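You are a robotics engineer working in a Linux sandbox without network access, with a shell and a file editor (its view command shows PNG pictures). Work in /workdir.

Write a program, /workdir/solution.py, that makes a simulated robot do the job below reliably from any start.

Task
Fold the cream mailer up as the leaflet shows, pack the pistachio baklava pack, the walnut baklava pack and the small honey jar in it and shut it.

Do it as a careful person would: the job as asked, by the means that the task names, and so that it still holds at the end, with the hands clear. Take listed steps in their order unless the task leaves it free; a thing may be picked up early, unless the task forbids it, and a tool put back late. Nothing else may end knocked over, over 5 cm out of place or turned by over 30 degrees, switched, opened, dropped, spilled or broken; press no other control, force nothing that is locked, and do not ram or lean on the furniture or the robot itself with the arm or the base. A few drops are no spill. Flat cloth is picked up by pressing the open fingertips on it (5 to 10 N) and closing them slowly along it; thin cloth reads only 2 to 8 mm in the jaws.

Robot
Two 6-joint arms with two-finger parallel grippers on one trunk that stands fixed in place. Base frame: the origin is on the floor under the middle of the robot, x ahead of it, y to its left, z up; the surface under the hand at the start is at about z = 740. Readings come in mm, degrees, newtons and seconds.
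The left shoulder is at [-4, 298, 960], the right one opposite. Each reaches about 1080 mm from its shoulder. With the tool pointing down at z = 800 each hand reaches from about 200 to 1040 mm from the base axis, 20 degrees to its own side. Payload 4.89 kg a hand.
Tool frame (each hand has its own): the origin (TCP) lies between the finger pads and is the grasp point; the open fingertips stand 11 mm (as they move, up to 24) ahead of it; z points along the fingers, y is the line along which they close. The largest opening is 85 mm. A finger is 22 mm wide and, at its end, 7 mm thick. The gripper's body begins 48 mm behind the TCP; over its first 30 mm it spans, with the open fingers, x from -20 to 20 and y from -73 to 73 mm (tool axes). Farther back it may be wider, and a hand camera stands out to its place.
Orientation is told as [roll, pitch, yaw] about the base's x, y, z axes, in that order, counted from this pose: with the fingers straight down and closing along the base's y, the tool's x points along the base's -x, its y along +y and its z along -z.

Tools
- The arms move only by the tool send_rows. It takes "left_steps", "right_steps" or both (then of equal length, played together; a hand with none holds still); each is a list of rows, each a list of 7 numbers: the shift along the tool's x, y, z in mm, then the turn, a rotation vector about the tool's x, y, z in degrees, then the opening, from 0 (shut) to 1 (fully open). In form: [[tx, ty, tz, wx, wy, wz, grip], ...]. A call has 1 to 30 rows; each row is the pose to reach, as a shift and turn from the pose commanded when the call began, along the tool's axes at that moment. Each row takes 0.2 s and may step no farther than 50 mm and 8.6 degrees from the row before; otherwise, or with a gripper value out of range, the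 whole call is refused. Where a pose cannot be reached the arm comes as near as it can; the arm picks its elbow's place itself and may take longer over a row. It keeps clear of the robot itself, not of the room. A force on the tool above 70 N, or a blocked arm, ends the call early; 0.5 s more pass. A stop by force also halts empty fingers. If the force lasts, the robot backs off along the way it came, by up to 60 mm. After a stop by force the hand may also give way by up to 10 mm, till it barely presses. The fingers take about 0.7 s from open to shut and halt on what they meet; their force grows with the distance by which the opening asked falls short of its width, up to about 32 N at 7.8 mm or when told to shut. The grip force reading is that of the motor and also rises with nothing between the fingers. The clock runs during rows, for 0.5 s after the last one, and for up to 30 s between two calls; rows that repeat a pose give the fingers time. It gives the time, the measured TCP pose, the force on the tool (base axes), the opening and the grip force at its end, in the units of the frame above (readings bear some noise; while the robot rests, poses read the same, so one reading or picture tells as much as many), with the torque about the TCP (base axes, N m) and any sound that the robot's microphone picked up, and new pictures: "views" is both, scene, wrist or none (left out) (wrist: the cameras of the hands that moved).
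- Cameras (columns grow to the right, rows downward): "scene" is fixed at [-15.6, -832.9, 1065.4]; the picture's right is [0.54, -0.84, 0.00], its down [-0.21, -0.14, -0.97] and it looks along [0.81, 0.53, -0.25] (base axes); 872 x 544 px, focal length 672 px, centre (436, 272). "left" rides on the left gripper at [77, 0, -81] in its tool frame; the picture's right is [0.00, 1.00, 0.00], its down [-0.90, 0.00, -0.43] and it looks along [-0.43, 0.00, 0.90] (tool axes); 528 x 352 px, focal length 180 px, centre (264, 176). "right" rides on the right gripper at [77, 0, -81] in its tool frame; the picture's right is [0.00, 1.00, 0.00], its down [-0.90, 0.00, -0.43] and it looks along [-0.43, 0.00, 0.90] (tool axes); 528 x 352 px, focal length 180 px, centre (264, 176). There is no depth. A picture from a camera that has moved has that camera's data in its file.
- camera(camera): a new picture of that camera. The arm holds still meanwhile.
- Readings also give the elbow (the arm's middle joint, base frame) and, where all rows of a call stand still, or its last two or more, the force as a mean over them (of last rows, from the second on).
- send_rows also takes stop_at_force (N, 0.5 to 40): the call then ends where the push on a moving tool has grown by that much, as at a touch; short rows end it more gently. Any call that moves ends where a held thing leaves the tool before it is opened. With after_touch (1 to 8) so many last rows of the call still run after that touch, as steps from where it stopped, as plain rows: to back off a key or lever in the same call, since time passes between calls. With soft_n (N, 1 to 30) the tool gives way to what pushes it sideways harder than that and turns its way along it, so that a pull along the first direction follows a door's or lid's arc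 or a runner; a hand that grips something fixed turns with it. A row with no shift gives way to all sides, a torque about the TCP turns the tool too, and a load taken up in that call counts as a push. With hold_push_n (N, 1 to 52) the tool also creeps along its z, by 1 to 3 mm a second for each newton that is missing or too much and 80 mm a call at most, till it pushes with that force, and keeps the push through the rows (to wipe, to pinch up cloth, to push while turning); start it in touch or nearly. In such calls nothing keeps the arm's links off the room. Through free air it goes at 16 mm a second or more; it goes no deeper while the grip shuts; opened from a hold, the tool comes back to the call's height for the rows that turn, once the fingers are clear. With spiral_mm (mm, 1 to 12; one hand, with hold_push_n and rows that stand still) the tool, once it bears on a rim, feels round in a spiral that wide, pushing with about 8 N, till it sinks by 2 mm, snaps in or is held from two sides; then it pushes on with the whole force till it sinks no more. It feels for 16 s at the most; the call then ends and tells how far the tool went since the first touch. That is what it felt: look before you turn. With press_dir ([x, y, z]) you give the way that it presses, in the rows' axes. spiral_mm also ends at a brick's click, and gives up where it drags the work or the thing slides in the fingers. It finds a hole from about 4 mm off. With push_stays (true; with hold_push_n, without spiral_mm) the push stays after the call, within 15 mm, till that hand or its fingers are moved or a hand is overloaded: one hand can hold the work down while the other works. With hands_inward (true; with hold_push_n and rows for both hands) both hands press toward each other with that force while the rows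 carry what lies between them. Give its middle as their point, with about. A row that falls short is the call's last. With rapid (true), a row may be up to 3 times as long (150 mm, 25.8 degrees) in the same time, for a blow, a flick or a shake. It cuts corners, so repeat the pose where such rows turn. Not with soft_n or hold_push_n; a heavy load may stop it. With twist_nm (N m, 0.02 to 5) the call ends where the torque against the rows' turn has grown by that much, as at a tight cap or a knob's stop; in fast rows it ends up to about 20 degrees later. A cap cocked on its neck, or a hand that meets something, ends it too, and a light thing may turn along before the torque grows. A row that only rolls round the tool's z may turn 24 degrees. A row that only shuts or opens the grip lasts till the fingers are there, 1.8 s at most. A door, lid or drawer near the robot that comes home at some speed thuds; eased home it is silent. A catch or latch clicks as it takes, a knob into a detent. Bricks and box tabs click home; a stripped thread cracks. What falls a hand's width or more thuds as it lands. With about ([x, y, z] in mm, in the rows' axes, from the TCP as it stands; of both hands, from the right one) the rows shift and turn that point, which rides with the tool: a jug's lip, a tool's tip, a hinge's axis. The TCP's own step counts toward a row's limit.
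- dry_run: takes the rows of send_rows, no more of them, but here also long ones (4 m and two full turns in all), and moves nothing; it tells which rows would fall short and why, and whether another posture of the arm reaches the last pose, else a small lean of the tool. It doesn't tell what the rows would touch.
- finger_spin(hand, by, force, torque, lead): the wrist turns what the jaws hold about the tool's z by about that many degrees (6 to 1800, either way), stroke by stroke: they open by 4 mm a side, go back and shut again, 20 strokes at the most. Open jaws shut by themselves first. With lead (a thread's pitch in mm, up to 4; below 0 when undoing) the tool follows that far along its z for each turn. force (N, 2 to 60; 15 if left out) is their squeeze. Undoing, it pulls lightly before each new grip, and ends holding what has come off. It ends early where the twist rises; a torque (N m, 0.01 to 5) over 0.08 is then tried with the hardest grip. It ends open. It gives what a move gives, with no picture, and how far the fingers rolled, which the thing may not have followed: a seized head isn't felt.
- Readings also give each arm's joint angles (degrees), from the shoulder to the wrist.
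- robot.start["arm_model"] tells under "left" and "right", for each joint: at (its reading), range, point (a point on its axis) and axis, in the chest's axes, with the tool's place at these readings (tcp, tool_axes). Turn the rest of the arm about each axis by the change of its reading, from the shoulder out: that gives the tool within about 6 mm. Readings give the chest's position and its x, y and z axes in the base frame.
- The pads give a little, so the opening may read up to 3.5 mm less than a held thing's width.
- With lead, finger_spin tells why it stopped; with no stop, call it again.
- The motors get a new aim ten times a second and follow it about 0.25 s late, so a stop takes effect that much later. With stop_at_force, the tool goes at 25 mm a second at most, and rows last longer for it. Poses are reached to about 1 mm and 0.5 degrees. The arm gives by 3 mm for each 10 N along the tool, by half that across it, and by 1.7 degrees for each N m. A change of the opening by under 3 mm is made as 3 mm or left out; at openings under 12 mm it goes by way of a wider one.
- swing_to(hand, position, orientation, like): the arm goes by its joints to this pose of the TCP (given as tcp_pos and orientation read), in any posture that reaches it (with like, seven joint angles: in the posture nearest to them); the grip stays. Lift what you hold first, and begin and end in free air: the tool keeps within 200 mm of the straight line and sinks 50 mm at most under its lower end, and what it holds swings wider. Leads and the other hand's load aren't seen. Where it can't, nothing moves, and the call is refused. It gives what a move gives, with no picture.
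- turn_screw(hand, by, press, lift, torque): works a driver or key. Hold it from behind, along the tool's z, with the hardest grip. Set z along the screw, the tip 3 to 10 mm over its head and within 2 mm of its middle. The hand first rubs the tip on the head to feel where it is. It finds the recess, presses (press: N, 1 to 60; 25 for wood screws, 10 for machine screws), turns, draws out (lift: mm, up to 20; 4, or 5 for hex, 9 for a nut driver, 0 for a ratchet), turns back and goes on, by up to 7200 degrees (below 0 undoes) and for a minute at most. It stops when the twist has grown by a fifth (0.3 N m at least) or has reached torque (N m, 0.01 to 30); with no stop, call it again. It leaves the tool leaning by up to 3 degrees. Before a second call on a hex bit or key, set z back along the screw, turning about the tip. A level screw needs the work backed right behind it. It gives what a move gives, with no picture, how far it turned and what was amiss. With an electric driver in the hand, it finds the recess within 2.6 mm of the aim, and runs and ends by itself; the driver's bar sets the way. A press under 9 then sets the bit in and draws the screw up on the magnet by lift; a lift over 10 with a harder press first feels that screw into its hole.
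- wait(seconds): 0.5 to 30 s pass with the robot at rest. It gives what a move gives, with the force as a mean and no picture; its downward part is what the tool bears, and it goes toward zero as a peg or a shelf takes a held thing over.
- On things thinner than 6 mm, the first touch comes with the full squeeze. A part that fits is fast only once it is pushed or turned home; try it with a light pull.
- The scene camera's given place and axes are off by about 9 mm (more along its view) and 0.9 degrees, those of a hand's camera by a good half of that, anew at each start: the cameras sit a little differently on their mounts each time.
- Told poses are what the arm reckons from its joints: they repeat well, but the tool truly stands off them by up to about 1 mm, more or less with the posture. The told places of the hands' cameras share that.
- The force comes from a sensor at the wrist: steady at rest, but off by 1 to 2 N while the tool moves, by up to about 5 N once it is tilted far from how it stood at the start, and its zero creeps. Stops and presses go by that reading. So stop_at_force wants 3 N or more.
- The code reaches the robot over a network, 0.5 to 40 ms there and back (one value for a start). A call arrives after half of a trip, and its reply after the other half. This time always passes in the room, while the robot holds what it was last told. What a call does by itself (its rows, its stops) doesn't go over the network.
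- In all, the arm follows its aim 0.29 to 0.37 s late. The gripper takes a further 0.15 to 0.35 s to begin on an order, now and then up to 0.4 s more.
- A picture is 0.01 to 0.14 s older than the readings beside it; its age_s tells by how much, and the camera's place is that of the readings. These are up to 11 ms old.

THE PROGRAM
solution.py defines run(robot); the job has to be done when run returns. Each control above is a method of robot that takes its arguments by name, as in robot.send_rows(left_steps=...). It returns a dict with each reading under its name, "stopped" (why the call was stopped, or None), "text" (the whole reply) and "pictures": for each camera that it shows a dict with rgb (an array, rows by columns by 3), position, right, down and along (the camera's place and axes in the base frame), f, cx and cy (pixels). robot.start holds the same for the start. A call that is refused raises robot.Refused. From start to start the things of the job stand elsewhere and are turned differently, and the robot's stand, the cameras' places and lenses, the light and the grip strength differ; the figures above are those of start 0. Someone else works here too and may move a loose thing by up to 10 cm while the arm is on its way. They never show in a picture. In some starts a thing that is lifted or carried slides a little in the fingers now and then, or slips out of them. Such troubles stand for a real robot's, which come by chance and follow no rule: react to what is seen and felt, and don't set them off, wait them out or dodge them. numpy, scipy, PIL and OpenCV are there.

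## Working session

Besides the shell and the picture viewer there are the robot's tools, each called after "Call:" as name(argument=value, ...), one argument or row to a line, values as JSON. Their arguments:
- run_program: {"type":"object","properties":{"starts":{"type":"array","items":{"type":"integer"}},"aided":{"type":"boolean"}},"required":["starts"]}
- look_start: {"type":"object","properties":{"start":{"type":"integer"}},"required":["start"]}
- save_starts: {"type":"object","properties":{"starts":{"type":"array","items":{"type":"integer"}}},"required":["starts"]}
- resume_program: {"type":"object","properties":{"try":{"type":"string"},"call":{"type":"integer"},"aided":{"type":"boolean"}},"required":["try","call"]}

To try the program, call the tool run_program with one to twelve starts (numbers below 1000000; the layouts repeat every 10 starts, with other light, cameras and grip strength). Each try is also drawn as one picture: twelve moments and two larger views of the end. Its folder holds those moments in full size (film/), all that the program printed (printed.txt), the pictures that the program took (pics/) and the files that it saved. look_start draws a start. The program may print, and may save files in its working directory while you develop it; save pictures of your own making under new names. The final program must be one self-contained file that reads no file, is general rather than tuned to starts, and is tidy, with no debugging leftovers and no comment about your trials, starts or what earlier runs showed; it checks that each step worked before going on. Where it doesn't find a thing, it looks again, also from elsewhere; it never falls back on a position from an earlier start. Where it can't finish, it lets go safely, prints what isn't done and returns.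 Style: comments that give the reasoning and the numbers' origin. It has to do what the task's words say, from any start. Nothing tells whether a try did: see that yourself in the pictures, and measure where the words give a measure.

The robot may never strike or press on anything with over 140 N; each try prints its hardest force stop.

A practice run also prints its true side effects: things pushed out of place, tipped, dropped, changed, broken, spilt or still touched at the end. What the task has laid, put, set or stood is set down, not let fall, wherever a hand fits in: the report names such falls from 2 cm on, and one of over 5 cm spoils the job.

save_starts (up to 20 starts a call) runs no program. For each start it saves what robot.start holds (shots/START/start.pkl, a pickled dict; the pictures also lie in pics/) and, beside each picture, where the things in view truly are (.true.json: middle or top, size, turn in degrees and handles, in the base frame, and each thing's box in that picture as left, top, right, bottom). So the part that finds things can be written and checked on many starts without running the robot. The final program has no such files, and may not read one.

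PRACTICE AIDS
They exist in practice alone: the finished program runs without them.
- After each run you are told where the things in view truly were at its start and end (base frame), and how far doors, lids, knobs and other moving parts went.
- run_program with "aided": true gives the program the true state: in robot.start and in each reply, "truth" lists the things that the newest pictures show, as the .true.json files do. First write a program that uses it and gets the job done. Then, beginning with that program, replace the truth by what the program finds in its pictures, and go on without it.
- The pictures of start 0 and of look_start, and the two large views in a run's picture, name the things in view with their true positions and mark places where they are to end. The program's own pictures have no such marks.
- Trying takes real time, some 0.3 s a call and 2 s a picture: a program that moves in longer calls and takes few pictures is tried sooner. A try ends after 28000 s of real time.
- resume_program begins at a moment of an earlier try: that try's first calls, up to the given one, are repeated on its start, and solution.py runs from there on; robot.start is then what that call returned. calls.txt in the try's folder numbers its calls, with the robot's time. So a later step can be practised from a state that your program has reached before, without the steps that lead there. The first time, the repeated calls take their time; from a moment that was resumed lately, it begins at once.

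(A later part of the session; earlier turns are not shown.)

View /workdir/view/slips.png

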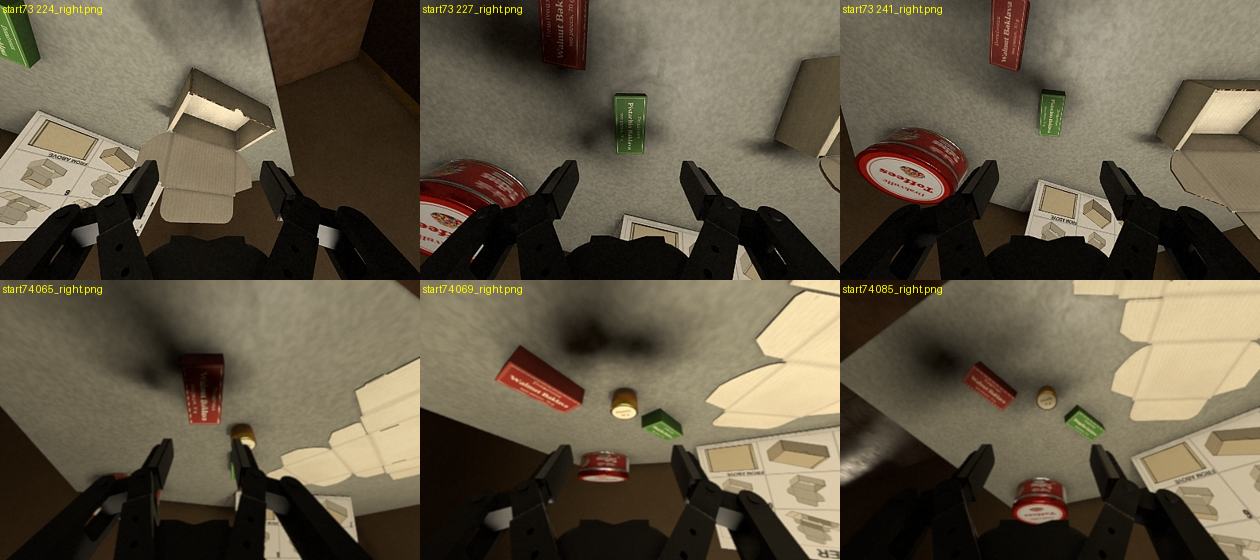

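```bash
cd /workdir && cmp solution.py dev/final_v102.py && echo "identical to tested build" && python3 -m py_compile solution.py && echo compiles && wc -l solution.py && grep -nE "open\(|pickle|truth|np\.load|imread|imwrite|\.save\(" solution.py | head; grep -nE "^(import|from) " solution.py
```

```text
identical to tested build
compiles
2407 solution.py
15:import re
16:from collections import namedtuple
17:from functools import partial
18:from itertools import combinations, islice, product
20:import cv2
21:import numpy as np
22:from scipy.optimize import least_squares
23:from scipy.spatial import cKDTree
24:from scipy.spatial.transform import Rotation
```

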